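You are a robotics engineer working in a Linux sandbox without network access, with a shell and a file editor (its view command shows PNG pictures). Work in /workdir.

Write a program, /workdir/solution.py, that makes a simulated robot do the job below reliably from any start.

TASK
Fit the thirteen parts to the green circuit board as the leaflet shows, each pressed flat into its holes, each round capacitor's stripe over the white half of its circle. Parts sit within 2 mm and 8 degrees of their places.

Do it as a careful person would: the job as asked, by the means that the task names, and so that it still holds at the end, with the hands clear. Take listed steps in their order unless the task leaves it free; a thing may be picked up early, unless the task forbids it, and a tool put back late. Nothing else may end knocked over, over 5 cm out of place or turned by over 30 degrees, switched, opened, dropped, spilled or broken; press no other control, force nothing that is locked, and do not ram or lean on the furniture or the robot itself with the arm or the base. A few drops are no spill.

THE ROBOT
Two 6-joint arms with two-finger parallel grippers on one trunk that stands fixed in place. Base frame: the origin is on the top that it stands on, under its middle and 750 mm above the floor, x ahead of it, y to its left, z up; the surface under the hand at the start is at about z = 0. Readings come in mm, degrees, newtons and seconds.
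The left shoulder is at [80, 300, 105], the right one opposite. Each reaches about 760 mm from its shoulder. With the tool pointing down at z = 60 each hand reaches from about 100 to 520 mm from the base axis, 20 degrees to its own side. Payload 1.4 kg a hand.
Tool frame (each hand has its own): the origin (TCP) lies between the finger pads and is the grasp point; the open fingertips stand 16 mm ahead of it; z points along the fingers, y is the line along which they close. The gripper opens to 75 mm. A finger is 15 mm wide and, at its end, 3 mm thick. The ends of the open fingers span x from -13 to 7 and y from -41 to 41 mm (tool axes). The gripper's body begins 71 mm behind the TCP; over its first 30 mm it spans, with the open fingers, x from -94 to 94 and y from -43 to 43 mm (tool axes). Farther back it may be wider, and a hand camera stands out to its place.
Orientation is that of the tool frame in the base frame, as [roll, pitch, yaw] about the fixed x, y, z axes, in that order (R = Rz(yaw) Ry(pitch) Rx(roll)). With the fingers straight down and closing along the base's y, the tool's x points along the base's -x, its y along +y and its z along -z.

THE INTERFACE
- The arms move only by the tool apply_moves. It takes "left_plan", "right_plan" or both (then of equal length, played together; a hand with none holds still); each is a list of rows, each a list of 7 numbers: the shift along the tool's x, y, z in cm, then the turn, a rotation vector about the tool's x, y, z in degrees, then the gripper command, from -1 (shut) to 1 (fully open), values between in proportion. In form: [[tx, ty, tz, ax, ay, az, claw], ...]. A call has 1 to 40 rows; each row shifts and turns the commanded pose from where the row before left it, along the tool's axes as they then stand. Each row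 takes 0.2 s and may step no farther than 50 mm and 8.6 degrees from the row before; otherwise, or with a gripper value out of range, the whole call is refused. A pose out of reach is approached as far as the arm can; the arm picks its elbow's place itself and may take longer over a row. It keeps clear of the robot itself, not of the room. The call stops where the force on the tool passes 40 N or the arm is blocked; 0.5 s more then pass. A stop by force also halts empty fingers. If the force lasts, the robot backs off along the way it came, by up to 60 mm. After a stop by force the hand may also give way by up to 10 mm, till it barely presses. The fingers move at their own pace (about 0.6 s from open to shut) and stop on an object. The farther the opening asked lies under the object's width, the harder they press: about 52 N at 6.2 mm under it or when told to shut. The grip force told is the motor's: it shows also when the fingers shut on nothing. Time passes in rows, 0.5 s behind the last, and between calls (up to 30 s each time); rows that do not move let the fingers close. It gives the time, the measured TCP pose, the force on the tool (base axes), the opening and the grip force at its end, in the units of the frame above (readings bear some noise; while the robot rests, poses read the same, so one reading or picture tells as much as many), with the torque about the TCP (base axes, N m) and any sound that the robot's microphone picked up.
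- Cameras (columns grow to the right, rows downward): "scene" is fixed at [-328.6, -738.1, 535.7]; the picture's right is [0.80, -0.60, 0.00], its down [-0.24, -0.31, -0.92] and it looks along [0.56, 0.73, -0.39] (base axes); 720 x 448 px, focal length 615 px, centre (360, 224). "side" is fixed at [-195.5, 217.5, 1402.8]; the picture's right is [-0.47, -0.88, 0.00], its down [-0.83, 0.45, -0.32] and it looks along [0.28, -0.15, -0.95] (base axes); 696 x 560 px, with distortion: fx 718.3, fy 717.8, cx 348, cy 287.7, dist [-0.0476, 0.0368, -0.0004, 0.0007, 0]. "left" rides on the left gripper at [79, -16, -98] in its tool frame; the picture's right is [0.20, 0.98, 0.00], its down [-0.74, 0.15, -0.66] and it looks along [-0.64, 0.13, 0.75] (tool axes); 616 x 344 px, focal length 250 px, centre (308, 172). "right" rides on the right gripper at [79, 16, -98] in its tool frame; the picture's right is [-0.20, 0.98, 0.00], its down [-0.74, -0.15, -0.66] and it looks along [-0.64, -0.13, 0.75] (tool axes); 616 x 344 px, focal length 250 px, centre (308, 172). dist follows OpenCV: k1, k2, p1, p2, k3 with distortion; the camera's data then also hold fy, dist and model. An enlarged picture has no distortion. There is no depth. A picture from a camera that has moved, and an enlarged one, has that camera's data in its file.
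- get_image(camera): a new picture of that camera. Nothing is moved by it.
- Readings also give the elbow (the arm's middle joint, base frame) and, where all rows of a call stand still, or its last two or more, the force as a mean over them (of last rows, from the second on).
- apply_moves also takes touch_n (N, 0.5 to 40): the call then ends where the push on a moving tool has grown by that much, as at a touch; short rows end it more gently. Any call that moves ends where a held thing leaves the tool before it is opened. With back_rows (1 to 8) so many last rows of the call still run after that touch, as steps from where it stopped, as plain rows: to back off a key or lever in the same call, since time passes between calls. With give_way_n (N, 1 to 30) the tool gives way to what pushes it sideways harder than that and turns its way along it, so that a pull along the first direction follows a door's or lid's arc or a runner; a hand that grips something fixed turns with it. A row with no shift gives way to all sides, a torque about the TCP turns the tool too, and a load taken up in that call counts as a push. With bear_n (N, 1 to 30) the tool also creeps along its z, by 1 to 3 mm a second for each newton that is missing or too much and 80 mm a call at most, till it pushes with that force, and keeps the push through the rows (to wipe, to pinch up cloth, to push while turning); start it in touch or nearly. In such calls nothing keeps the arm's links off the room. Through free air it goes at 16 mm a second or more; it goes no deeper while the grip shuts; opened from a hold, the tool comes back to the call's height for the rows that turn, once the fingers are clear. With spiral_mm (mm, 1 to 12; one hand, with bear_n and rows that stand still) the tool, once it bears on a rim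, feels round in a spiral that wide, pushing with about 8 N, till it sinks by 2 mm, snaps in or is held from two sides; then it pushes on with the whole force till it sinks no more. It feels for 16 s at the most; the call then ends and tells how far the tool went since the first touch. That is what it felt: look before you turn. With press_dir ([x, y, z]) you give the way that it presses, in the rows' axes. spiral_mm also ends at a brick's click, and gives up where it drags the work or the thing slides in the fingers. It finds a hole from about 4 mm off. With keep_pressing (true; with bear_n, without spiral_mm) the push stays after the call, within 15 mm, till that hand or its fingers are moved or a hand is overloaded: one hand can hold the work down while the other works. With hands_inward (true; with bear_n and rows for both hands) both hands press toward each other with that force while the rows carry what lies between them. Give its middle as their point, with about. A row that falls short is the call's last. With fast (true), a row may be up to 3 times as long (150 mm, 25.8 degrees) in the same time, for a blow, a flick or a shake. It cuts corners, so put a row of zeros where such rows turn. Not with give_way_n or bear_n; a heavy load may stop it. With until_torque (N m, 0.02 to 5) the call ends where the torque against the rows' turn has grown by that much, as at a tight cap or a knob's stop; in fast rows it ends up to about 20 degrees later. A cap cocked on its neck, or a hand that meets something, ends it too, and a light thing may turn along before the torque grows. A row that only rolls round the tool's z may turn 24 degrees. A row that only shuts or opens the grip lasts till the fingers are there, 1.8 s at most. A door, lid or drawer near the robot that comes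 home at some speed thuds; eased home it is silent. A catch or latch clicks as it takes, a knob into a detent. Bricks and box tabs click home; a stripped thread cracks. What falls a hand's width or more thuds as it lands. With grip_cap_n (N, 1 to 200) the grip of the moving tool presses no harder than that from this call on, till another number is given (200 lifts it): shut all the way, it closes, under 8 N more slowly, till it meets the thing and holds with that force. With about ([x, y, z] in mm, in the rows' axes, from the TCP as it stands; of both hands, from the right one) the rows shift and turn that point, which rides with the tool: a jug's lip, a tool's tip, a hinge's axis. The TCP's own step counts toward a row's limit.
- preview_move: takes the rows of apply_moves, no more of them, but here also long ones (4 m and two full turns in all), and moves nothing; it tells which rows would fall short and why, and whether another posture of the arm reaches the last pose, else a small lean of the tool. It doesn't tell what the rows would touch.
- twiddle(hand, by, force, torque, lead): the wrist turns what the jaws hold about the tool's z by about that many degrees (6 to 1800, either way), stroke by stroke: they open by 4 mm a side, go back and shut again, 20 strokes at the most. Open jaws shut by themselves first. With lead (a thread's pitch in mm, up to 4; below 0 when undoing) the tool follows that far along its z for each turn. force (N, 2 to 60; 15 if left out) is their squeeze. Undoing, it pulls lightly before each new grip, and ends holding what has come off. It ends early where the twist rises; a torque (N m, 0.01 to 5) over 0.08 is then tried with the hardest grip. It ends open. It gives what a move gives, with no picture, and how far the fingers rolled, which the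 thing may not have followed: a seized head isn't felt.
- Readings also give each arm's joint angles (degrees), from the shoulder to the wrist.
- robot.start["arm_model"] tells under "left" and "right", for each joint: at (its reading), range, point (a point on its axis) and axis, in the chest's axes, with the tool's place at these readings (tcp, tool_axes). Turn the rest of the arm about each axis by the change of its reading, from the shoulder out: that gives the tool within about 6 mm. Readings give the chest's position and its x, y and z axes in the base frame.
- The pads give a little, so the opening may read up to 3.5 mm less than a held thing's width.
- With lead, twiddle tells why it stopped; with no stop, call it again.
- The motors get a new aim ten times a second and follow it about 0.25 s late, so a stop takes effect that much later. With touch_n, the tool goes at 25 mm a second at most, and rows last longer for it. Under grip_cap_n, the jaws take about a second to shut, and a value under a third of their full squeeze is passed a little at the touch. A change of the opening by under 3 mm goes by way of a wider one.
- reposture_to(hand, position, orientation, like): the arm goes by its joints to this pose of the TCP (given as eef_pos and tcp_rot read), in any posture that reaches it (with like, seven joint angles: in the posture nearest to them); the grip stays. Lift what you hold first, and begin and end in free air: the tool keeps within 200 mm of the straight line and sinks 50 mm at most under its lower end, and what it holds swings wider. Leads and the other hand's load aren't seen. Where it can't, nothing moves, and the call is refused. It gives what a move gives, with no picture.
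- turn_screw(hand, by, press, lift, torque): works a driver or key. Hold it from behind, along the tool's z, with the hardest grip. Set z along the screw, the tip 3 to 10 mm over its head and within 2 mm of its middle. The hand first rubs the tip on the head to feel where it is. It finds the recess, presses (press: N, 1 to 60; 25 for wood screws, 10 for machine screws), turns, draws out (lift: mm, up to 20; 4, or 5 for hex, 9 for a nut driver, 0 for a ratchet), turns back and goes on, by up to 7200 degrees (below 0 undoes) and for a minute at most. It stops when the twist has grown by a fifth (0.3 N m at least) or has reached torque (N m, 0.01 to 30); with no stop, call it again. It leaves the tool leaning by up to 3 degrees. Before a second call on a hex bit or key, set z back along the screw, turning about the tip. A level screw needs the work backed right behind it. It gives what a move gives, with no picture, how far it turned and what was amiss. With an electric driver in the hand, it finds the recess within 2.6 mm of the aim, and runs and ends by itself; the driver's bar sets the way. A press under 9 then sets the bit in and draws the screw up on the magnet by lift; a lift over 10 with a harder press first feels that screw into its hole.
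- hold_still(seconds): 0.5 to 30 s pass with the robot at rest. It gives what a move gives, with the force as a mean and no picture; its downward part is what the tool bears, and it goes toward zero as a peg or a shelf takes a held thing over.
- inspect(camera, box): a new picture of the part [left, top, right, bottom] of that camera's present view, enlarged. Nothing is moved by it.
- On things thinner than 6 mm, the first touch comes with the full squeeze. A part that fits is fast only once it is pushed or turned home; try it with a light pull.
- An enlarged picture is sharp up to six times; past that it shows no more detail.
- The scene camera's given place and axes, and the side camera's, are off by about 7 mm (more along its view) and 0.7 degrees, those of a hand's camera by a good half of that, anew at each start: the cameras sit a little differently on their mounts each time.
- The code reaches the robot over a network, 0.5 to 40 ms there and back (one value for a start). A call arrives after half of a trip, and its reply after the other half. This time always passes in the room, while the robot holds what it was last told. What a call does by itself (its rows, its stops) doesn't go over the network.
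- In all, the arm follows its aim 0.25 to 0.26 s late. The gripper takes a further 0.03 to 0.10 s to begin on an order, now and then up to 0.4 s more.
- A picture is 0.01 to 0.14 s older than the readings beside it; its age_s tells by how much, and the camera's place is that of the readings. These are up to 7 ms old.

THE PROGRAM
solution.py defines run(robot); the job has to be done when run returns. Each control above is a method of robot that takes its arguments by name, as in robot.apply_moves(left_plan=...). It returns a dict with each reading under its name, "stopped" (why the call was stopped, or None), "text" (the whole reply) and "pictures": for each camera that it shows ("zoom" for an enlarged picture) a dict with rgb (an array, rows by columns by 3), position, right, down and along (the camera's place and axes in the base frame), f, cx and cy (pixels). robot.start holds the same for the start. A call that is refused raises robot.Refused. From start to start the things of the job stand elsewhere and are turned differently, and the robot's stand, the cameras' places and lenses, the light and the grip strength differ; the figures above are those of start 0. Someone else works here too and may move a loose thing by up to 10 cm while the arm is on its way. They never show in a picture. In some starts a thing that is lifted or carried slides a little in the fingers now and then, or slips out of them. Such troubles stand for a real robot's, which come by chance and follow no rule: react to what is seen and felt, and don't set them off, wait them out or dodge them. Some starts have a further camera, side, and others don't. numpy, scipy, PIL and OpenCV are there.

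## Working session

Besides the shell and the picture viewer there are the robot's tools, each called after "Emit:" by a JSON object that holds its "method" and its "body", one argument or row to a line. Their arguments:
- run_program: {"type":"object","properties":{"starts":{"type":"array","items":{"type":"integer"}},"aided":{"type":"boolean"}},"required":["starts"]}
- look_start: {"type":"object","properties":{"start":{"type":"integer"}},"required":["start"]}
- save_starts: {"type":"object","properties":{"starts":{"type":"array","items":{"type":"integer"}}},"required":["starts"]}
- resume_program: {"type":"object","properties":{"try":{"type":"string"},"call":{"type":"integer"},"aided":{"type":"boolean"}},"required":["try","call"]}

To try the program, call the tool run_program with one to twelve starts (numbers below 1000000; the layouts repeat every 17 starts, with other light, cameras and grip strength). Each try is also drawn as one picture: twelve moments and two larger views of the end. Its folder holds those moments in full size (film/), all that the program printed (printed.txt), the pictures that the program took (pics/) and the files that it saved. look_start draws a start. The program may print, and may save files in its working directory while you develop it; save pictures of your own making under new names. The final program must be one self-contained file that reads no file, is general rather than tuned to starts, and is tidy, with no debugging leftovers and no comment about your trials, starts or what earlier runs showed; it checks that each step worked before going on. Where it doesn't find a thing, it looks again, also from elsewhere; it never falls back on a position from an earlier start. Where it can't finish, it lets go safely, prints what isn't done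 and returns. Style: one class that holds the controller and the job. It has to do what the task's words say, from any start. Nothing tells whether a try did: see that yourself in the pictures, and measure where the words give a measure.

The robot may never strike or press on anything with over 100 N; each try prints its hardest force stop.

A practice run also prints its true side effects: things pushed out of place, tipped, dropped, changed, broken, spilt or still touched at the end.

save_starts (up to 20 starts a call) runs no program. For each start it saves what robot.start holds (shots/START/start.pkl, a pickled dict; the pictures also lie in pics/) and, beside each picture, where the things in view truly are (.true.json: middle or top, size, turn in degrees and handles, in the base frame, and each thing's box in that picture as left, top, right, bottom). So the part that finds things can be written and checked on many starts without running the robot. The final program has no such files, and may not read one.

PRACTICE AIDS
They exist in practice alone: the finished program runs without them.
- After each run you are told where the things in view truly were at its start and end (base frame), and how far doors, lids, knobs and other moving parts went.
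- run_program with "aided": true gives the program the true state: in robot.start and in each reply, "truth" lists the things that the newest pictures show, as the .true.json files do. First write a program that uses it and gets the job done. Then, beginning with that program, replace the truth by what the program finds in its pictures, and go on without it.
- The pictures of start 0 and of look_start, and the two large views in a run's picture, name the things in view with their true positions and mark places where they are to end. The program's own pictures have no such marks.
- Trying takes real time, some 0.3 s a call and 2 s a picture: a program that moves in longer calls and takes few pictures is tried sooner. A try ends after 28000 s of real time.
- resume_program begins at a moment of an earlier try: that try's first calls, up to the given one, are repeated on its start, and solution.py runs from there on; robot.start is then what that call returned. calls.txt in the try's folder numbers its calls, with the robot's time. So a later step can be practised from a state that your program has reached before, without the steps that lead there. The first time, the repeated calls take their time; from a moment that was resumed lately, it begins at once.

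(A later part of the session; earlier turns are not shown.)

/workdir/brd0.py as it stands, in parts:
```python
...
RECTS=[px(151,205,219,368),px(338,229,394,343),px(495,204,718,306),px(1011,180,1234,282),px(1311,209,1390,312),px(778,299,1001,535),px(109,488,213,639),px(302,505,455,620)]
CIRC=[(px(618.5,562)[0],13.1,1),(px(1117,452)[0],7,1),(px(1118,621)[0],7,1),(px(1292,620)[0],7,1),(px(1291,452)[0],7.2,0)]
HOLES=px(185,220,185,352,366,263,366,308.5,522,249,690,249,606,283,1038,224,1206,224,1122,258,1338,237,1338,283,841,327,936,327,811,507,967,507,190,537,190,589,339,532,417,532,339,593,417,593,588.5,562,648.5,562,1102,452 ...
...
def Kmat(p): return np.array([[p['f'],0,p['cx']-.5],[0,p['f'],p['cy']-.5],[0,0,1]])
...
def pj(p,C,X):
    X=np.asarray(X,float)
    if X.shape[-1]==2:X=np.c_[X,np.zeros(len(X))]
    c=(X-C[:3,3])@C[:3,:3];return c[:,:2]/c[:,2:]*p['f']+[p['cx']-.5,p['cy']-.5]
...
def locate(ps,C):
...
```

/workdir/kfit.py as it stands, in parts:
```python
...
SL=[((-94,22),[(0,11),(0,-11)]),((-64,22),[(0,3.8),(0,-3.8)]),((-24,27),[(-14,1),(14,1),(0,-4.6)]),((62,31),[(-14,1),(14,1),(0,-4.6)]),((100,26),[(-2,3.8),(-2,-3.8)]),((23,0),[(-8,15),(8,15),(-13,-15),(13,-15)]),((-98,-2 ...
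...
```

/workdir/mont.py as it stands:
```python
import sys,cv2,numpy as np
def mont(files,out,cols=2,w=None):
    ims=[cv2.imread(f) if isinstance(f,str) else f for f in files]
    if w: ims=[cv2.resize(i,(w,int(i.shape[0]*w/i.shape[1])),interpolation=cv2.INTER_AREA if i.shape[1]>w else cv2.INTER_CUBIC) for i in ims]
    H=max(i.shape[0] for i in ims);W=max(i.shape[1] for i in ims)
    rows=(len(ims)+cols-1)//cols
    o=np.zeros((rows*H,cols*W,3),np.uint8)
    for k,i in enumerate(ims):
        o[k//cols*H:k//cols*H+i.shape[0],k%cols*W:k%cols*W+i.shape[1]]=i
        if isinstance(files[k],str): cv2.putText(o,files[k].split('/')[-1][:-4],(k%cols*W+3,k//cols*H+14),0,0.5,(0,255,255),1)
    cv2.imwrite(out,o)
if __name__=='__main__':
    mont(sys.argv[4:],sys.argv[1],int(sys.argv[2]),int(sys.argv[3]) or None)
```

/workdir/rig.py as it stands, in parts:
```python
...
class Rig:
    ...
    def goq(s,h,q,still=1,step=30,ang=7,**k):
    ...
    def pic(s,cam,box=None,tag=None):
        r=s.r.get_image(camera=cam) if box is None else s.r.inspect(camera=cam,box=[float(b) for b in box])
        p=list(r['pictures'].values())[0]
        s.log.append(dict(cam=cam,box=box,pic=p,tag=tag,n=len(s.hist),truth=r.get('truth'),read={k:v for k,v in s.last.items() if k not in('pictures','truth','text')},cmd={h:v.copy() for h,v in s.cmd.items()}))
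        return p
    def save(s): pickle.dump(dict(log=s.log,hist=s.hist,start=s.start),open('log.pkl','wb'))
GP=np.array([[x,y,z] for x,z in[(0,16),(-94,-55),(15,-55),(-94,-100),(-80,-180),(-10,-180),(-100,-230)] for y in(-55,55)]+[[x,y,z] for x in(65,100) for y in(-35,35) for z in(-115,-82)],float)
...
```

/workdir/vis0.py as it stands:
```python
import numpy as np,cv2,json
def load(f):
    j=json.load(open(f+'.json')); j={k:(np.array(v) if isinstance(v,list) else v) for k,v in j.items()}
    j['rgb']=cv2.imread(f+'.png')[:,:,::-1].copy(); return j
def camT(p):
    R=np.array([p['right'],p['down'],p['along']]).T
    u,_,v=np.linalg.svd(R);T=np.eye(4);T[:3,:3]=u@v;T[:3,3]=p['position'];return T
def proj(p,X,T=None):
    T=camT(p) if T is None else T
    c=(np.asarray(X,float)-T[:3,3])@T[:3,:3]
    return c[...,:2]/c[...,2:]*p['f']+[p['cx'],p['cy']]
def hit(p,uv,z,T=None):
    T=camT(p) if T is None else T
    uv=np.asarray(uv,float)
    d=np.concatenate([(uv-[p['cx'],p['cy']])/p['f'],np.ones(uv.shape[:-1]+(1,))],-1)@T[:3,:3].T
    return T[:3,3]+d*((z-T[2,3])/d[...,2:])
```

```bash
mkdir -p /workdir/src; cd /workdir; cat > src/a_geom.py <<'EOF'
import time
from types import SimpleNamespace as Record

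import cv2
import numpy as np
from scipy.spatial import ConvexHull
from scipy.spatial.transform import Rotation

# Units: millimetres and degrees. A pose is a 4 x 4 matrix; most helpers take stacks of them.
HANDS = ("left", "right")
SIDE = {"left": 1.0, "right": -1.0}
OTHER = {"left": "right", "right": "left"}
UP = np.array([0.0, 0.0, 1.0])


# ---------------------------------------------------------------- poses

def unit(v):
    v = np.asarray(v, float)
    return v / np.maximum(np.linalg.norm(v, axis=-1, keepdims=True), 1e-12)


def rot(vec):
    """Rotation matrices of rotation vectors."""
    vec = np.radians(np.asarray(vec, float))
    if vec.ndim == 1:
        return cv2.Rodrigues(vec)[0]
    return Rotation.from_rotvec(vec.reshape(-1, 3)).as_matrix().reshape(vec.shape + (3,))


def rotvec(R):
    """Rotation vectors of rotation matrices or poses."""
    R = np.asarray(R)[..., :3, :3]
    return Rotation.from_matrix(R.reshape(-1, 3, 3)).as_rotvec(degrees=True).reshape(R.shape[:-1])


def pose(R=None, p=(0, 0, 0)):
    R = np.eye(3) if R is None else np.asarray(R, float)
    p = np.asarray(p, float)
    T = np.zeros(np.broadcast_shapes(R.shape[:-2], p.shape[:-1]) + (4, 4))
    T[..., :3, :3], T[..., :3, 3], T[..., 3, 3] = R, p, 1.0
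    return T


def shift(*p):
    return pose(None, np.ravel(p))


def turn(*vec):
    return pose(rot(np.ravel(vec)))


def twist(x):
    """Pose of six numbers: a shift and a rotation vector."""
    x = np.asarray(x, float)
    return pose(rot(x[..., 3:]), x[..., :3])


def untwist(T):
    return np.concatenate([T[..., :3, 3], rotvec(T)], -1)


def inv(T):
    R = np.swapaxes(T[..., :3, :3], -1, -2)
    return pose(R, -(R @ T[..., :3, 3:])[..., 0])


def carry(T, points):
    """Points (n x 3) taken through a pose or a stack of poses."""
    return np.asarray(points, float) @ np.swapaxes(T[..., :3, :3], -1, -2) + T[..., None, :3, 3]


def angle_between(A, B):
    trace = np.einsum("...ij,...ij->...", A[..., :3, :3], B[..., :3, :3])
    return np.degrees(np.arccos(np.clip((trace - 1) / 2, -1, 1)))


def distance(A, B):
    return np.linalg.norm(A[..., :3, 3] - B[..., :3, 3], axis=-1)


def blend(A, B, t):
    """Poses on the straight way from A to B at the fractions t."""
    t = np.asarray(t, float)[:, None]
    return pose(A[:3, :3] @ rot(t * rotvec(inv(A) @ B)), A[:3, 3] + t * (B[:3, 3] - A[:3, 3]))


def wrap(degrees):
    return (degrees + 180.0) % 360.0 - 180.0


# ---------------------------------------------------------------- the arms

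BASE_X, BASE_Y, SHOULDER_X, SHOULDER_Z = 60.0, 300.0, 20.0, 105.0
UPPER_ARM, FOREARM, WRIST = 264.0, (245.0, 60.0), 74.0
WRIST_TO_TCP = np.array([44.0, 0.0, 166.3])
JOINT_LOW = np.array([-148.0, -88.0, 2.0, -88.0, 2.0, -118.0])
JOINT_HIGH = np.array([173.0, 118.0, 175.0, 88.0, 178.0, 118.0])
JOINT_COLUMNS = [0, 1, 3, 4, 5, 6]
TOOL_AXES = np.array([[0.0, 0.0, 1.0], [0.0, 1.0, 0.0], [-1.0, 0.0, 0.0]])
TOOL_DOWN = np.diag([-1.0, 1.0, -1.0])


def axis_rot(axis, degrees):
    a = np.radians(degrees)
    c, s = np.cos(a), np.sin(a)
    i, j = (axis + 1) % 3, (axis + 2) % 3
    R = np.zeros(np.shape(a) + (3, 3))
    R[..., axis, axis], R[..., i, i], R[..., j, j], R[..., j, i], R[..., i, j] = 1.0, c, c, s, -s
    return R


def chain(hand, q):
    """Tool pose, a point on each joint's axis, and the axes, at the joint angles q."""
    q = np.asarray(q, float)
    s = SIDE[hand]
    R0 = axis_rot(2, -s * q[..., 0])
    R1 = R0 @ axis_rot(1, q[..., 1])
    R2 = R0 @ axis_rot(1, q[..., 1] + q[..., 2] - 90)
    R3 = R0 @ axis_rot(1, q[..., 1] + q[..., 2] + q[..., 3] - 90)
    R4 = R3 @ axis_rot(2, s * (q[..., 4] - 90))
    R5 = R4 @ axis_rot(0, -s * q[..., 5]) @ TOOL_AXES
    base = np.broadcast_to([BASE_X, s * BASE_Y, SHOULDER_Z], R0.shape[:-1])
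    shoulder = base + SHOULDER_X * R0[..., 0]
    elbow = shoulder + UPPER_ARM * R1[..., 2]
    pitch = elbow + FOREARM[0] * R2[..., 0] + FOREARM[1] * R2[..., 2]
    wrist = pitch + WRIST * R3[..., 0]
    points = np.stack([base, shoulder, elbow, pitch, wrist, wrist], -2)
    axes = np.stack([-s * R0[..., 2], R0[..., 1], R0[..., 1], R0[..., 1], s * R3[..., 2], -s * R4[..., 0]], -2)
    return pose(R5, wrist + R5 @ WRIST_TO_TCP), points, axes


def forward(hand, q):
    return chain(hand, q)[0]


def inverse(hand, T):
    """Joint angles of tool poses, and how far these lie inside the joints' ranges (below 0: outside)."""
    s = SIDE[hand]
    R = T[..., :3, :3]
    wrist = T[..., :3, 3] - R @ WRIST_TO_TCP - [BASE_X, s * BASE_Y, SHOULDER_Z]
    yaw = np.degrees(np.arctan2(wrist[..., 1], wrist[..., 0]))
    local = axis_rot(2, -yaw) @ R @ TOOL_AXES.T
    swing = np.degrees(np.arcsin(np.clip(local[..., 1, 0], -1, 1)))
    pitch = 70 + wrap(np.degrees(np.arctan2(-local[..., 2, 0], local[..., 0, 0])) - 70)
    roll = np.degrees(np.arctan2(-local[..., 1, 2], local[..., 1, 1]))
    out = np.hypot(wrist[..., 0], wrist[..., 1]) - SHOULDER_X - WRIST * np.cos(np.radians(pitch))
    rise = wrist[..., 2] + WRIST * np.sin(np.radians(pitch))
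    fore = np.hypot(*FOREARM)
    cosine = (out ** 2 + rise ** 2 - UPPER_ARM ** 2 - fore ** 2) / (2 * UPPER_ARM * fore)
    bend = np.arccos(np.clip(cosine, -1, 1))
    lean = np.degrees(np.arctan2(out, rise) - np.arctan2(fore * np.sin(bend), UPPER_ARM + fore * np.cos(bend)))
    elbow = np.degrees(bend + np.arctan2(FOREARM[1], FOREARM[0]))
    q = np.stack([-s * yaw, lean, elbow, pitch + 90 - lean - elbow, 90 + s * swing, -s * roll], -1)
    room = np.minimum(q - JOINT_LOW, JOINT_HIGH - q).min(-1)
    return q, np.minimum(room, np.where(np.abs(cosine) < 1, np.degrees(bend) - 12, -1e3 * np.abs(cosine)))


def gravity_torque(hand, q):
    """Rough torque (N m) of the arm's own weight about each joint."""
    T, points, axes = chain(hand, q)
    grip = carry(T, [[-40, 0, -85]])[..., 0, :]
    centres = [(points[..., k, :] + points[..., k + 1, :]) / 2 for k in (1, 2, 3)] + [points[..., 5, :], grip]
    torque = np.zeros(np.shape(q))
    for last, (mass, centre) in enumerate(zip((1.2, 0.9, 0.45, 0.4, 0.6), centres), 2):
        lever = np.cross(centre[..., None, :] - points, -UP)
        torque[..., :last] += 9.81e-3 * mass * (lever * axes).sum(-1)[..., :last]
    return torque


def camera_mount(hand):
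    """The hand camera's designed pose in the tool frame."""
    s = SIDE[hand]
    right = unit([0.2030 * s, 0.9792, 0.0])
    along = unit([-0.6429, 0.1333 * s, 0.7543])
    along = unit(along - right * (along @ right))
    return pose(np.stack([right, np.cross(along, right), along], 1), [79.0, -16.0 * s, -98.0])
EOF
python3 - <<'EOF'
import pickle,numpy as np
exec(open('src/a_geom.py').read())
import kin
np.set_printoptions(precision=3,suppress=True,linewidth=200)
O=pickle.load(open('tmp/cal2.pkl','rb'))
for h in HANDS:
    R=[o['read'] for o in O if o['h']==h]
    q=np.array([r[h+'_joint angles'] for r in R])[:,JOINT_COLUMNS];T=np.array([kin.pose(r,h) for r in R])
    e=untwist(inv(forward(h,q))@T);print(e.mean(0),e.std(0), (forward(h,q)-T)[:,:3,3].mean(0))
    q2,room=inverse(h,T);print((q2-q).mean(0),(q2-q).std(0),room.min(),np.abs(forward(h,q2)-T).max())
EOF
```

```text
[-0.009 -0.021 -0.028  0.004 -0.003  0.006] [0.221 0.26  0.23  0.055 0.045 0.053] [ 0.019  0.012 -0.038]
[ 0.003 -0.003 -0.007  0.009  0.001 -0.004] [0.04  0.055 0.079 0.08  0.042 0.06 ] 5.184301444330643 1.7053025658242404e-13
[ 0.058 -0.004 -0.001 -0.004  0.001 -0.001] [0.245 0.192 0.174 0.044 0.05  0.055] [ 0.016  0.046 -0.008]
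[-0.001 -0.008  0.005  0.006  0.004 -0.002] [0.039 0.049 0.053 0.052 0.041 0.048] 5.1356025787939075 1.7053025658242404e-13
```

```bash
cd /workdir; cat > devcal.py <<'EOF'
import numpy as np,cv2,pickle
from scipy.optimize import least_squares
exec(open('/workdir/src/a_geom.py').read())
import brd0,kfit
from vis0 import camT
brd0.HOLES[:]=kfit.X
RECT2=[((-94,22),(11,27)),((-64,22),(9,19)),((-24,27),(37,17)),((62,31),(37,17)),((100,26),(13,17)),((23,0),(37,39)),((-98,-24),(17,25)),((-62,-24),(25,19))]
brd0.RECTS[:]=[np.array([np.subtract(c,np.divide(s,2)),np.add(c,np.divide(s,2))]) for c,s in RECT2]
brd0.CIRC[:]=[(np.array(c,float),r,h) for c,r,h in[((-22,-24),13.1,1),((61,-6),7,1),((61,-34),7,1),((90,-34),7,1),((90,-6),7.2,0)]]
PLAY=np.array([.19,.05,.03,.1,.11,.08])
def qof(h,p): return inverse(h,camT(p)@inv(camera_mount(h)))[0]
class Cal:
    def __init__(s,B): s.B0=B;s.x=np.zeros(6+2*18);s.obs=[]
    def par(s,h,x=None):
        x=s.x if x is None else x;k=6+18*(h=='right');return x[k:k+6],x[k+6:k+12],x[k+12:k+18]
    def cam(s,h,q,side=0,x=None):
        m,o,c=s.par(h,x);return forward(h,q+o+c*gravity_torque(h,q)+PLAY*side)@camera_mount(h)@twist(m)
    def B(s,x=None): return s.B0@twist((s.x if x is None else x)[:6]*[1,1,1,0,0,1])
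    def fit(s):
        sig=np.r_[30,30,.5,1,1,5,np.tile([3,3,3,.4,.4,.4,1.2,.6,.8,2.5,1.5,1.5,.01,.1,.15,.4,.4,.3],2)]
        def res(x):
            out=[]
            for h in HANDS:
                O=[o for o in s.obs if o[0]==h]
                if not O:continue
                E=shift(0,0,-170)@inv(s.cam(h,np.array([o[1] for o in O]),np.array([o[2] for o in O]),x))@s.B(x)@np.array([o[3] for o in O])@shift(0,0,170)
                out.append((untwist(E)/[.4,.4,.4,.12,.12,.12]).ravel())
            return np.concatenate(out+[x/sig])
        r=least_squares(res,s.x,loss='soft_l1');s.x=r.x;return np.sqrt(np.mean(r.fun[:-42]**2))
EOF
cat > solution.py <<'EOF'
import sys; sys.path.insert(0,'/workdir')
import rig
from rig import Rig,look,down,GP
from devcal import *
def safe(h,q,zmin,yb):
    T=forward(h,q);P=carry(T,GP)
    ok=(P[...,2].min(-1)>zmin)&~(P[...,0]>380+0.35*P[...,2]).any(-1)&~(np.hypot(P[...,0],P[...,1])<100).any(-1)
    ok&=~(np.hypot(P[...,0]-60,np.abs(P[...,1])-300)<95).any(-1)&~((P[...,0]>370)&(P[...,2]<95)).any(-1)
    return ok&(SIDE[h]*T[...,1,3]>-150)
def path_ok(h,a,b,yb): return safe(h,a+(b-a)*np.linspace(.05,1,20)[:,None],50,yb).all()
def run(robot):
    c=Rig(robot);rng=np.random.default_rng(1)
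    tr=robot.start['truth']
    yb={102:-67,130:34,175:134}[int(tr[0]['centre'][0])]
    cal=Cal(turn(0,0,-90));cal.B0[:3,3]=[282,yb,20]
    home={h:inverse(h,pose(TOOL_DOWN,[280,300*SIDE[h],140]))[0] for h in HANDS}
    def move(h,q):
        if not path_ok(h,c.qc[h],q,yb): c.goq(h,home[h],quiet=True,still=0)
        c.goq(h,q,quiet=True,still=4)
        return np.sign(c.q(h)-c.qc[h])
    def cands(h,tgt,d0,d1,N=60000):
        q=rng.uniform(JOINT_LOW+4,JOINT_HIGH-4,(N,6))
        n=unit(rng.normal(size=(N,3)));n[:,2]=np.abs(n[:,2]);d=rng.uniform(d0,d1,(N,1))
        r=unit(np.cross(n,rng.normal(size=(N,3))));R=np.stack([r,np.cross(-n,r),-n],-1)@rot(np.c_[rng.uniform(-22,-5,N),rng.uniform(-25,25,N),np.zeros(N)])
        q,room=inverse(h,pose(R,tgt+n*d)@inv(camera_mount(h)));k=(room>5);q,n=q[k],n[k];k=safe(h,q,55,yb)
        return q[k],n[k]
    def views(h,tgt,d0,d1,m):
        q,n=cands(h,tgt,d0,d1);got=[];sc=n[:,2].copy()
        while len(got)<m and len(q) and sc.max()>-5:
            i=np.argmax(sc)
            if path_ok(h,c.qc[h],q[i],yb) or (path_ok(h,home[h],q[i],yb)):
                if not path_ok(h,q[i],home[h],yb): sc[i]=-9;continue
                got.append(n[i]);sc=np.where(sc>-5,-(n@np.array(got).T).max(1)+.25*n[:,2],-9);yield q[i]
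            else: sc[i]=-9
    for h in HANDS:c.goq(h,home[h],quiet=True)
    for h in HANDS:
        for q in views(h,np.array([282,yb+30*SIDE[h],20.]),190,230,8):
            side=move(h,q);p=c.pic(h,tag='board');Cp=inv(cal.B())@cal.cam(h,qof(h,p),side)
            u,v=brd0.pj(p,Cp,[[0,0,0.]])[0];u=np.clip(u,150,466);v=np.clip(v,85,259)
            z=c.pic(h,[u-150,v-84,u+150,v+84],tag='boardz')
            r=brd0.locate([p,z],Cp)
            if r: cal.obs.append((h,qof(h,z),side,r[0]));cal.fit()
        print(h,len(cal.obs),cal.fit(),cal.B()[:3,3])
        for k,t in enumerate(tr[:13]):
            ctr=np.array(t['centre'])
            if (ctr[1]>-20+yb*.3)!=(h=='left'):continue
            for q in views(h,ctr,115,165,6):
                side=move(h,q);C=cal.cam(h,c.q(h),side);x=(ctr-C[:3,3])@C[:3,:3];u,v=x[:2]/x[2]*250+[308,172]
                b=max(29,250*(np.linalg.norm(t['size'])/2+3)/x[2]);u=np.clip(u,b*1.79,616-b*1.79);v=np.clip(v,b,344-b)
                z=c.pic(h,[u-b*1.79,v-b,u+b*1.79,v+b],tag=('part',k,t['name']));c.log[-1]['C']=cal.cam(h,qof(h,z),side)
        c.goq(h,home[h],quiet=True)
    c.start['cal']=(cal.x,cal.B0,cal.obs)
    c.save()
EOF
```

```text
(no output)
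```

Emit:
{"method": "run_program", "body": {
  "starts": [0,1,2],
  "aided": true
}}

```text
start 0: the program ran to its end; ended at 205 s after 101 calls; force stops 0; side effects: none; picture: runs/007_start0/film.png
truly, at the start (base frame, mm): black mains inlet middle [102.0, 91.0, 8.0], turned -80.0 degrees; yellow film capacitor middle [99.0, 155.0, 5.0], turned -158.0 degrees; blue varistor middle [369.0, -25.0, 4.0], turned -114.0 degrees; mains choke middle [331.0, 337.0, 14.0], turned -103.0 degrees; large black capacitor middle [173.0, 55.0, 18.0], turned -27.0 degrees; silver heat sink middle [112.0, 9.0, 7.0], turned 173.0 degrees; yellow transformer middle [338.0, 73.0, 21.0], turned 179.0 degrees; black heat sink middle [177.0, -85.0, 7.0], turned 135.0 degrees; green terminal block middle [201.0, -139.0, 8.0], turned 62.0 degrees; copper rod coil middle [345.0, -215.0, 7.0], turned -133.0 degrees; small green capacitor middle [374.0, -186.0, 6.0], turned -131.0 degrees; small green capacitor middle [412.0, -289.0, 6.0], turned 53.0 degrees; small green capacitor middle [421.0, -360.0, 6.0], turned 65.0 degrees; small spares box middle [445.0, 299.0, 51.0], turned -91.0 degrees; small spares box middle [448.0, 235.0, 51.0], turned -90.0 degrees; small spares box middle [451.0, 363.0, 51.0], turned -92.0 degrees
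truly, at the end (base frame, mm): black mains inlet middle [102.0, 91.0, 8.0], turned -80.0 degrees; yellow film capacitor middle [99.0, 155.0, 5.0], turned -158.0 degrees; blue varistor middle [369.0, -25.0, 4.0], turned -114.0 degrees; mains choke middle [331.0, 337.0, 14.0], turned -103.0 degrees; large black capacitor middle [140.0, 77.0, 13.0], turned 55.0 degrees; silver heat sink middle [112.0, 9.0, 7.0], turned 173.0 degrees; yellow transformer middle [338.0, 73.0, 21.0], turned 179.0 degrees; black heat sink middle [177.0, -85.0, 7.0], turned 135.0 degrees; green terminal block middle [201.0, -139.0, 8.0], turned 62.0 degrees; copper rod coil middle [345.0, -215.0, 7.0], turned -133.0 degrees; small green capacitor middle [374.0, -186.0, 6.0], turned -131.0 degrees; small green capacitor middle [412.0, -289.0, 6.0], turned 53.0 degrees; small green capacitor middle [421.0, -360.0, 6.0], turned 65.0 degrees; small spares box middle [445.0, 299.0, 51.0], turned -91.0 degrees; small spares box middle [448.0, 235.0, 51.0], turned -90.0 degrees; small spares box middle [451.0, 363.0, 51.0], turned -92.0 degrees
left 7 1.131210590187117 [277.58 -68.74  20.07]
right 14 1.1700452526327978 [282.58 -66.17  20.14]

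start 1: the program ran to its end; ended at 217 s after 113 calls; force stops 0; side effects: none; picture: runs/007_start1/film.png
truly, at the start (base frame, mm): black mains inlet middle [130.0, 220.0, 8.0], turned 17.0 degrees; yellow film capacitor middle [289.0, 259.0, 19.0], turned -145.0 degrees; blue varistor middle [118.0, 167.0, 4.0], turned -98.0 degrees; mains choke middle [231.0, 442.0, 14.0], turned 34.0 degrees; large black capacitor middle [334.0, 457.0, 18.0], turned 60.0 degrees; silver heat sink middle [373.0, 77.0, 7.0], turned -52.0 degrees; yellow transformer middle [149.0, 113.0, 17.0], turned -10.0 degrees; black heat sink middle [403.0, -250.0, 7.0], turned -84.0 degrees; green terminal block middle [360.0, -43.0, 6.0], turned 132.0 degrees; copper rod coil middle [145.0, -212.0, 7.0], turned 174.0 degrees; small green capacitor middle [106.0, -6.0, 6.0], turned 156.0 degrees; small green capacitor middle [318.0, -106.0, 6.0], turned 75.0 degrees; small green capacitor middle [157.0, -9.0, 6.0], turned -99.0 degrees; small spares box middle [448.0, 335.0, 51.0], turned -90.0 degrees; small spares box middle [445.0, 335.0, 17.0], turned -92.0 degrees; small spares box middle [445.0, 399.0, 51.0], turned -91.0 degrees
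truly, at the end (base frame, mm): black mains inlet middle [130.0, 220.0, 8.0], turned 17.0 degrees; yellow film capacitor middle [289.0, 259.0, 19.0], turned -145.0 degrees; blue varistor middle [118.0, 167.0, 4.0], turned -98.0 degrees; mains choke middle [231.0, 442.0, 14.0], turned 34.0 degrees; large black capacitor middle [334.0, 457.0, 18.0], turned 60.0 degrees; silver heat sink middle [373.0, 77.0, 7.0], turned -52.0 degrees; yellow transformer middle [149.0, 113.0, 17.0], turned -10.0 degrees; black heat sink middle [403.0, -250.0, 7.0], turned -84.0 degrees; green terminal block middle [360.0, -43.0, 6.0], turned 132.0 degrees; copper rod coil middle [145.0, -212.0, 7.0], turned 174.0 degrees; small green capacitor middle [106.0, -6.0, 6.0], turned 156.0 degrees; small green capacitor middle [318.0, -106.0, 6.0], turned 75.0 degrees; small green capacitor middle [157.0, -9.0, 6.0], turned -99.0 degrees; small spares box middle [448.0, 335.0, 51.0], turned -90.0 degrees; yellow-label wall adapter middle [346.0, -454.0, 13.0], turned -94.0 degrees; small spares box middle [445.0, 335.0, 17.0], turned -92.0 degrees
left 8 1.3819139799150022 [280.75  28.79  20.04]
right 14 1.2868585004115813 [284.51  31.47  20.1 ]

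start 2: the program ran to its end; ended at 184 s after 90 calls; force stops 0; side effects: none; picture: runs/007_start2/film.png
truly, at the start (base frame, mm): black mains inlet middle [175.0, 190.0, 8.0], turned -130.0 degrees; yellow film capacitor middle [149.0, 37.0, 5.0], turned -178.0 degrees; blue varistor middle [339.0, 540.0, 4.0], turned -155.0 degrees; mains choke middle [241.0, 522.0, 14.0], turned 36.0 degrees; large black capacitor middle [167.0, 263.0, 13.0], turned -2.0 degrees; silver heat sink middle [157.0, 340.0, 7.0], turned -118.0 degrees; yellow transformer middle [70.0, 483.0, 17.0], turned -121.0 degrees; black heat sink middle [342.0, -208.0, 10.0], turned 92.0 degrees; green terminal block middle [355.0, -6.0, 6.0], turned 106.0 degrees; copper rod coil middle [188.0, 45.0, 7.0], turned 98.0 degrees; small green capacitor middle [103.0, -79.0, 6.0], turned -171.0 degrees; small green capacitor middle [146.0, -210.0, 6.0], turned -84.0 degrees; small green capacitor middle [260.0, -274.0, 6.0], turned 175.0 degrees; yellow-label wall adapter middle [346.0, -354.0, 13.0], turned -94.0 degrees; leaflet middle [482.0, 157.0, 133.0], turned -90.0 degrees; yellow-ring barrel plug middle [352.0, -413.0, 6.0], turned -94.0 degrees
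truly, at the end (base frame, mm): black mains inlet middle [175.0, 190.0, 8.0], turned -130.0 degrees; yellow film capacitor middle [149.0, 37.0, 5.0], turned -178.0 degrees; blue varistor middle [339.0, 540.0, 4.0], turned -155.0 degrees; mains choke middle [241.0, 522.0, 14.0], turned 36.0 degrees; large black capacitor middle [167.0, 263.0, 13.0], turned -2.0 degrees; silver heat sink middle [157.0, 340.0, 7.0], turned -118.0 degrees; yellow transformer middle [70.0, 483.0, 17.0], turned -121.0 degrees; black heat sink middle [342.0, -208.0, 10.0], turned 92.0 degrees; green terminal block middle [355.0, -6.0, 6.0], turned 106.0 degrees; copper rod coil middle [188.0, 45.0, 7.0], turned 98.0 degrees; small green capacitor middle [103.0, -79.0, 6.0], turned -171.0 degrees; small green capacitor middle [146.0, -210.0, 6.0], turned -84.0 degrees; small green capacitor middle [260.0, -274.0, 6.0], turned 175.0 degrees; yellow-label wall adapter middle [346.0, -354.0, 13.0], turned -94.0 degrees; yellow-label adapter lead middle [249.0, -381.0, 4.0]; yellow-ring barrel plug middle [352.0, -413.0, 6.0], turned -94.0 degrees
left 8 1.3937823475508084 [289.39 133.09  20.07]
right 16 1.5695527942200262 [283.3  124.98  20.57]
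```

```bash
cd /workdir
python3 - <<'EOF'
import pickle,numpy as np
from collections import Counter
for s in (0,1,2):
    D=pickle.load(open(f'runs/007_start{s}/log.pkl','rb'))
    print(s,[(k[1],v) for k,v in Counter(l['tag'] for l in D['log'] if l['tag'][0]=='part').items()])
D=pickle.load(open(f'runs/007_start0/log.pkl','rb'))
prev=None
for i,x in enumerate(D['hist']):
    t=[t for t in x['read']['truth'] if t['name'].startswith('large')]
    c=t and (t[0]['centre'],t[0]['tilt'])
    if c!=prev: print(i,x['h'],x['read']['time_s'],x['read'][x['h']+'_eef_pos'],x['read'][x['h']+'_tcp_rot'],c)
    prev=c
EOF
```

```text
0 [(3, 6), (4, 6), (6, 6)]
1 [(1, 6), (3, 6), (4, 6), (6, 6)]
2 [(3, 6), (6, 6)]
0 left 1.8 [280.3, 296.9, 139.4] [-179.3, -1.1, -179.4] ([173.0, 55.0, 18.0], 0)
21 left 82.8 [141.5, 75.7, 86.4] [-163.5, 20.6, 31.4] ([140.0, 77.0, 13.0], 90)
```

```bash
cd /workdir; python3 - <<'EOF'
import pickle,numpy as np
from devcal import *
from rig import GP
from mont import mont
D=pickle.load(open(f'runs/007_start0/log.pkl','rb'))
a,b=D['hist'][20]['qc'],D['hist'][21]['qc']
P=carry(forward('left',a+(b-a)*np.linspace(0,1,50)[:,None]),GP)
d=np.hypot(P[...,0]-173,P[...,1]-55);print('lowest hand point within 60 mm of the capacitor',P[...,2][d<60].min(), D['hist'][21]['read']['left_wrist_force'])
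ims=[l['pic']['rgb'][:,60:556,::-1].copy() for l in D['log'] if l['tag'][0]=='part']
mont(ims,'tmp/a.png',3,460)
EOF
sed -i 's/views(h,ctr,115,165,6)/views(h,ctr,140,205,7)/; s/k=safe(h,q,55,yb)/k=safe(h,q,52,yb)/' solution.py
```

```text
lowest hand point within 60 mm of the capacitor 55.030961140347664 [-1.1, 3.1, -0.6]
```

View /workdir/tmp/a.png

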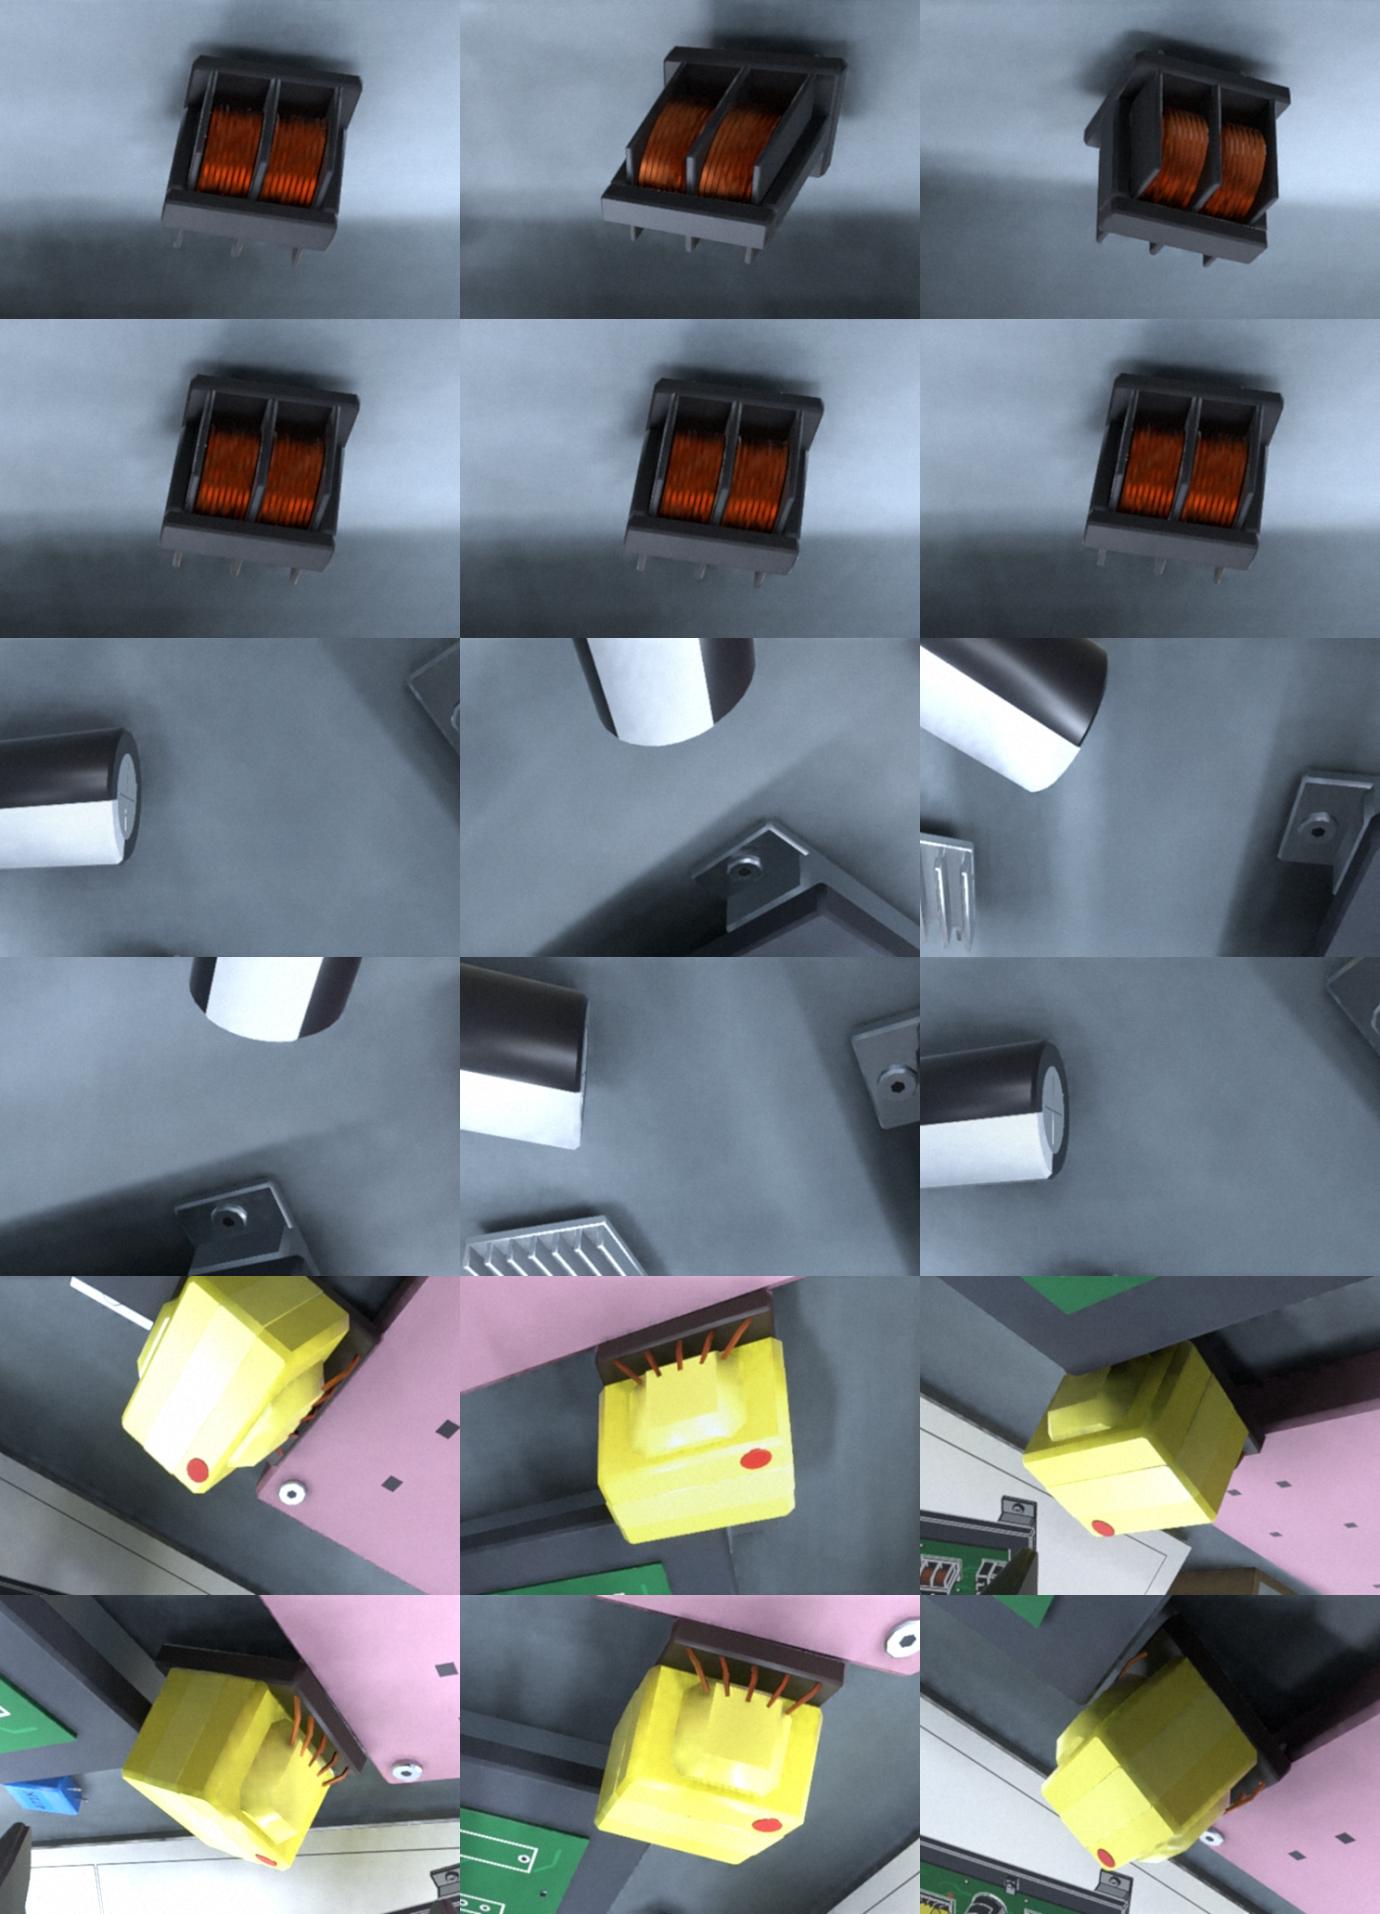

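Emit:
{"method": "run_program", "body": {
  "starts": [0,1,2],
  "aided": true
}}

```text
start 0: the program ran to its end; ended at 621 s after 276 calls; force stops 0; side effects: none; picture: runs/008_start0/film.png
truly, at the start (base frame, mm): black mains inlet middle [102.0, 91.0, 8.0], turned -80.0 degrees; yellow film capacitor middle [99.0, 155.0, 5.0], turned -158.0 degrees; blue varistor middle [369.0, -25.0, 4.0], turned -114.0 degrees; mains choke middle [331.0, 337.0, 14.0], turned -103.0 degrees; large black capacitor middle [173.0, 55.0, 18.0], turned -27.0 degrees; silver heat sink middle [112.0, 9.0, 7.0], turned 173.0 degrees; yellow transformer middle [338.0, 73.0, 21.0], turned 179.0 degrees; black heat sink middle [177.0, -85.0, 7.0], turned 135.0 degrees; green terminal block middle [201.0, -139.0, 8.0], turned 62.0 degrees; copper rod coil middle [345.0, -215.0, 7.0], turned -133.0 degrees; small green capacitor middle [374.0, -186.0, 6.0], turned -131.0 degrees; small green capacitor middle [412.0, -289.0, 6.0], turned 53.0 degrees; small green capacitor middle [421.0, -360.0, 6.0], turned 65.0 degrees; small spares box middle [445.0, 299.0, 51.0], turned -91.0 degrees; small spares box middle [448.0, 235.0, 51.0], turned -90.0 degrees; small spares box middle [451.0, 363.0, 51.0], turned -92.0 degrees
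truly, at the end (base frame, mm): black mains inlet middle [102.0, 91.0, 8.0], turned -80.0 degrees; yellow film capacitor middle [99.0, 155.0, 5.0], turned -158.0 degrees; blue varistor middle [369.0, -25.0, 4.0], turned -114.0 degrees; mains choke middle [331.0, 337.0, 14.0], turned -103.0 degrees; large black capacitor middle [173.0, 55.0, 18.0], turned -27.0 degrees; silver heat sink middle [112.0, 9.0, 7.0], turned 173.0 degrees; yellow transformer middle [338.0, 73.0, 21.0], turned 179.0 degrees; black heat sink middle [177.0, -85.0, 7.0], turned 135.0 degrees; green terminal block middle [201.0, -139.0, 8.0], turned 62.0 degrees; copper rod coil middle [345.0, -215.0, 7.0], turned -133.0 degrees; small green capacitor middle [374.0, -186.0, 6.0], turned -131.0 degrees; small green capacitor middle [412.0, -289.0, 6.0], turned 53.0 degrees; small green capacitor middle [421.0, -360.0, 6.0], turned 65.0 degrees; small spares box middle [445.0, 299.0, 51.0], turned -91.0 degrees; small spares box middle [448.0, 235.0, 51.0], turned -90.0 degrees; small spares box middle [451.0, 363.0, 51.0], turned -92.0 degrees
left 7 0.7803777249006595 [277.91 -68.78  20.11]
right 15 1.3766335355432018 [282.24 -67.45  20.12]

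start 1: the program ran to its end; ended at 658 s after 297 calls; force stops 0; side effects: none; picture: runs/008_start1/film.png
truly, at the start (base frame, mm): black mains inlet middle [130.0, 220.0, 8.0], turned 17.0 degrees; yellow film capacitor middle [289.0, 259.0, 19.0], turned -145.0 degrees; blue varistor middle [118.0, 167.0, 4.0], turned -98.0 degrees; mains choke middle [231.0, 442.0, 14.0], turned 34.0 degrees; large black capacitor middle [334.0, 457.0, 18.0], turned 60.0 degrees; silver heat sink middle [373.0, 77.0, 7.0], turned -52.0 degrees; yellow transformer middle [149.0, 113.0, 17.0], turned -10.0 degrees; black heat sink middle [403.0, -250.0, 7.0], turned -84.0 degrees; green terminal block middle [360.0, -43.0, 6.0], turned 132.0 degrees; copper rod coil middle [145.0, -212.0, 7.0], turned 174.0 degrees; small green capacitor middle [106.0, -6.0, 6.0], turned 156.0 degrees; small green capacitor middle [318.0, -106.0, 6.0], turned 75.0 degrees; small green capacitor middle [157.0, -9.0, 6.0], turned -99.0 degrees; small spares box middle [448.0, 335.0, 51.0], turned -90.0 degrees; small spares box middle [445.0, 335.0, 17.0], turned -92.0 degrees; small spares box middle [445.0, 399.0, 51.0], turned -91.0 degrees
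truly, at the end (base frame, mm): black mains inlet middle [130.0, 220.0, 8.0], turned 17.0 degrees; yellow film capacitor middle [289.0, 259.0, 19.0], turned -145.0 degrees; blue varistor middle [118.0, 167.0, 4.0], turned -98.0 degrees; mains choke middle [231.0, 442.0, 14.0], turned 34.0 degrees; large black capacitor middle [334.0, 457.0, 18.0], turned 60.0 degrees; silver heat sink middle [373.0, 77.0, 7.0], turned -52.0 degrees; yellow transformer middle [149.0, 113.0, 17.0], turned -10.0 degrees; black heat sink middle [403.0, -250.0, 7.0], turned -84.0 degrees; green terminal block middle [360.0, -43.0, 6.0], turned 132.0 degrees; copper rod coil middle [145.0, -212.0, 7.0], turned 174.0 degrees; small green capacitor middle [106.0, -6.0, 6.0], turned 156.0 degrees; small green capacitor middle [318.0, -106.0, 6.0], turned 75.0 degrees; small green capacitor middle [157.0, -9.0, 6.0], turned -99.0 degrees; small spares box middle [448.0, 335.0, 51.0], turned -90.0 degrees; small spares box middle [445.0, 335.0, 17.0], turned -92.0 degrees; yellow-label wall adapter middle [346.0, -454.0, 13.0], turned -94.0 degrees
left 7 1.2673209452322656 [279.34  30.7   20.02]
right 13 1.1146837158714065 [284.91  33.85  20.11]

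start 2: the program ran to its end; ended at 722 s after 309 calls; force stops 0; side effects: none; picture: runs/008_start2/film.png
truly, at the start (base frame, mm): black mains inlet middle [175.0, 190.0, 8.0], turned -130.0 degrees; yellow film capacitor middle [149.0, 37.0, 5.0], turned -178.0 degrees; blue varistor middle [339.0, 540.0, 4.0], turned -155.0 degrees; mains choke middle [241.0, 522.0, 14.0], turned 36.0 degrees; large black capacitor middle [167.0, 263.0, 13.0], turned -2.0 degrees; silver heat sink middle [157.0, 340.0, 7.0], turned -118.0 degrees; yellow transformer middle [70.0, 483.0, 17.0], turned -121.0 degrees; black heat sink middle [342.0, -208.0, 10.0], turned 92.0 degrees; green terminal block middle [355.0, -6.0, 6.0], turned 106.0 degrees; copper rod coil middle [188.0, 45.0, 7.0], turned 98.0 degrees; small green capacitor middle [103.0, -79.0, 6.0], turned -171.0 degrees; small green capacitor middle [146.0, -210.0, 6.0], turned -84.0 degrees; small green capacitor middle [260.0, -274.0, 6.0], turned 175.0 degrees; yellow-label wall adapter middle [346.0, -354.0, 13.0], turned -94.0 degrees; leaflet middle [482.0, 157.0, 133.0], turned -90.0 degrees; yellow-ring barrel plug middle [352.0, -413.0, 6.0], turned -94.0 degrees
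truly, at the end (base frame, mm): black mains inlet middle [175.0, 190.0, 8.0], turned -130.0 degrees; yellow film capacitor middle [149.0, 37.0, 5.0], turned -178.0 degrees; blue varistor middle [339.0, 540.0, 4.0], turned -155.0 degrees; mains choke middle [241.0, 522.0, 14.0], turned 36.0 degrees; large black capacitor middle [167.0, 263.0, 13.0], turned -2.0 degrees; silver heat sink middle [157.0, 340.0, 7.0], turned -118.0 degrees; yellow transformer middle [70.0, 483.0, 17.0], turned -121.0 degrees; black heat sink middle [342.0, -208.0, 10.0], turned 92.0 degrees; green terminal block middle [355.0, -6.0, 6.0], turned 106.0 degrees; copper rod coil middle [188.0, 45.0, 7.0], turned 98.0 degrees; small green capacitor middle [103.0, -79.0, 6.0], turned -171.0 degrees; small green capacitor middle [146.0, -210.0, 6.0], turned -84.0 degrees; small green capacitor middle [260.0, -274.0, 6.0], turned 175.0 degrees; yellow-label wall adapter middle [346.0, -354.0, 13.0], turned -94.0 degrees; yellow-label adapter lead middle [249.0, -381.0, 4.0]; yellow-ring barrel plug middle [352.0, -413.0, 6.0], turned -94.0 degrees
left 8 1.398706487354677 [288.48 132.99  20.02]
right 16 1.3062755333715446 [282.87 124.86  20.22]
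```

```bash
cd /workdir; cat > views.py <<'EOF'
import pickle,numpy as np,cv2,sys
from devcal import *
from mont import mont
SHORT={'black mains inlet':'inlet','yellow film capacitor':'film','blue varistor':'varistor','mains choke':'choke','large black capacitor':'large','silver heat sink':'silver','yellow transformer':'trafo','black heat sink':'black','green terminal block':'terminal','copper rod coil':'coil','small green capacitor':'small'}
def gather():
    V={}
    for run in('008_start0','008_start1','008_start2'):
        D=pickle.load(open(f'runs/{run}/log.pkl','rb'))
        for l in D['log']:
            if l['tag'][0]=='part':
                _,k,n=l['tag'];V.setdefault((SHORT[n],run[-1],k),dict(truth=D['start']['truth'][k],views=[]))['views'].append(dict(l['pic'],C=l['C']))
    pickle.dump(V,open('tmp/views.pkl','wb'))
def upright(v,ctr,half,S=300):
    "virtual camera aimed at ctr, with world up at the top"
    C=v['C'];al=unit(ctr-C[:3,3]);r=unit(np.cross(al,UP));R=np.stack([r,np.cross(al,r),al],1);f=S/2/half*np.linalg.norm(ctr-C[:3,3])
    K=np.array([[f,0,S/2-.5],[0,f,S/2-.5],[0,0,1]]);Hm=brd0.Kmat(v)@C[:3,:3].T@R@np.linalg.inv(K)
    return dict(rgb=cv2.warpPerspective(v['rgb'],Hm,(S,S),flags=cv2.INTER_CUBIC|cv2.WARP_INVERSE_MAP),C=pose(R,C[:3,3]),f=f,cx=S/2,cy=S/2)
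if __name__=='__main__':
    if sys.argv[1]=='g': gather();sys.exit()
    V=pickle.load(open('tmp/views.pkl','rb'));ims=[]
    for a in sys.argv[1:]:
        n,s=a.split(':')
        for k,d in V.items():
            if k[0]==n and k[1]==s:
                vs=d['views'];ctr=np.array(d['truth']['centre'])
                for v in (vs+vs*5)[:5]:
                    im=upright(v,ctr,np.linalg.norm(d['truth']['size'])/2+1,280)['rgb'][:,:,::-1]
                    ims.append((255*(im/255.)**.7).astype(np.uint8))
                break
    mont(ims,'tmp/a.png',5)
EOF
python3 views.py g; python3 views.py inlet:0 inlet:1 terminal:0 terminal:1 terminal:2
```

```text
(no output)
```

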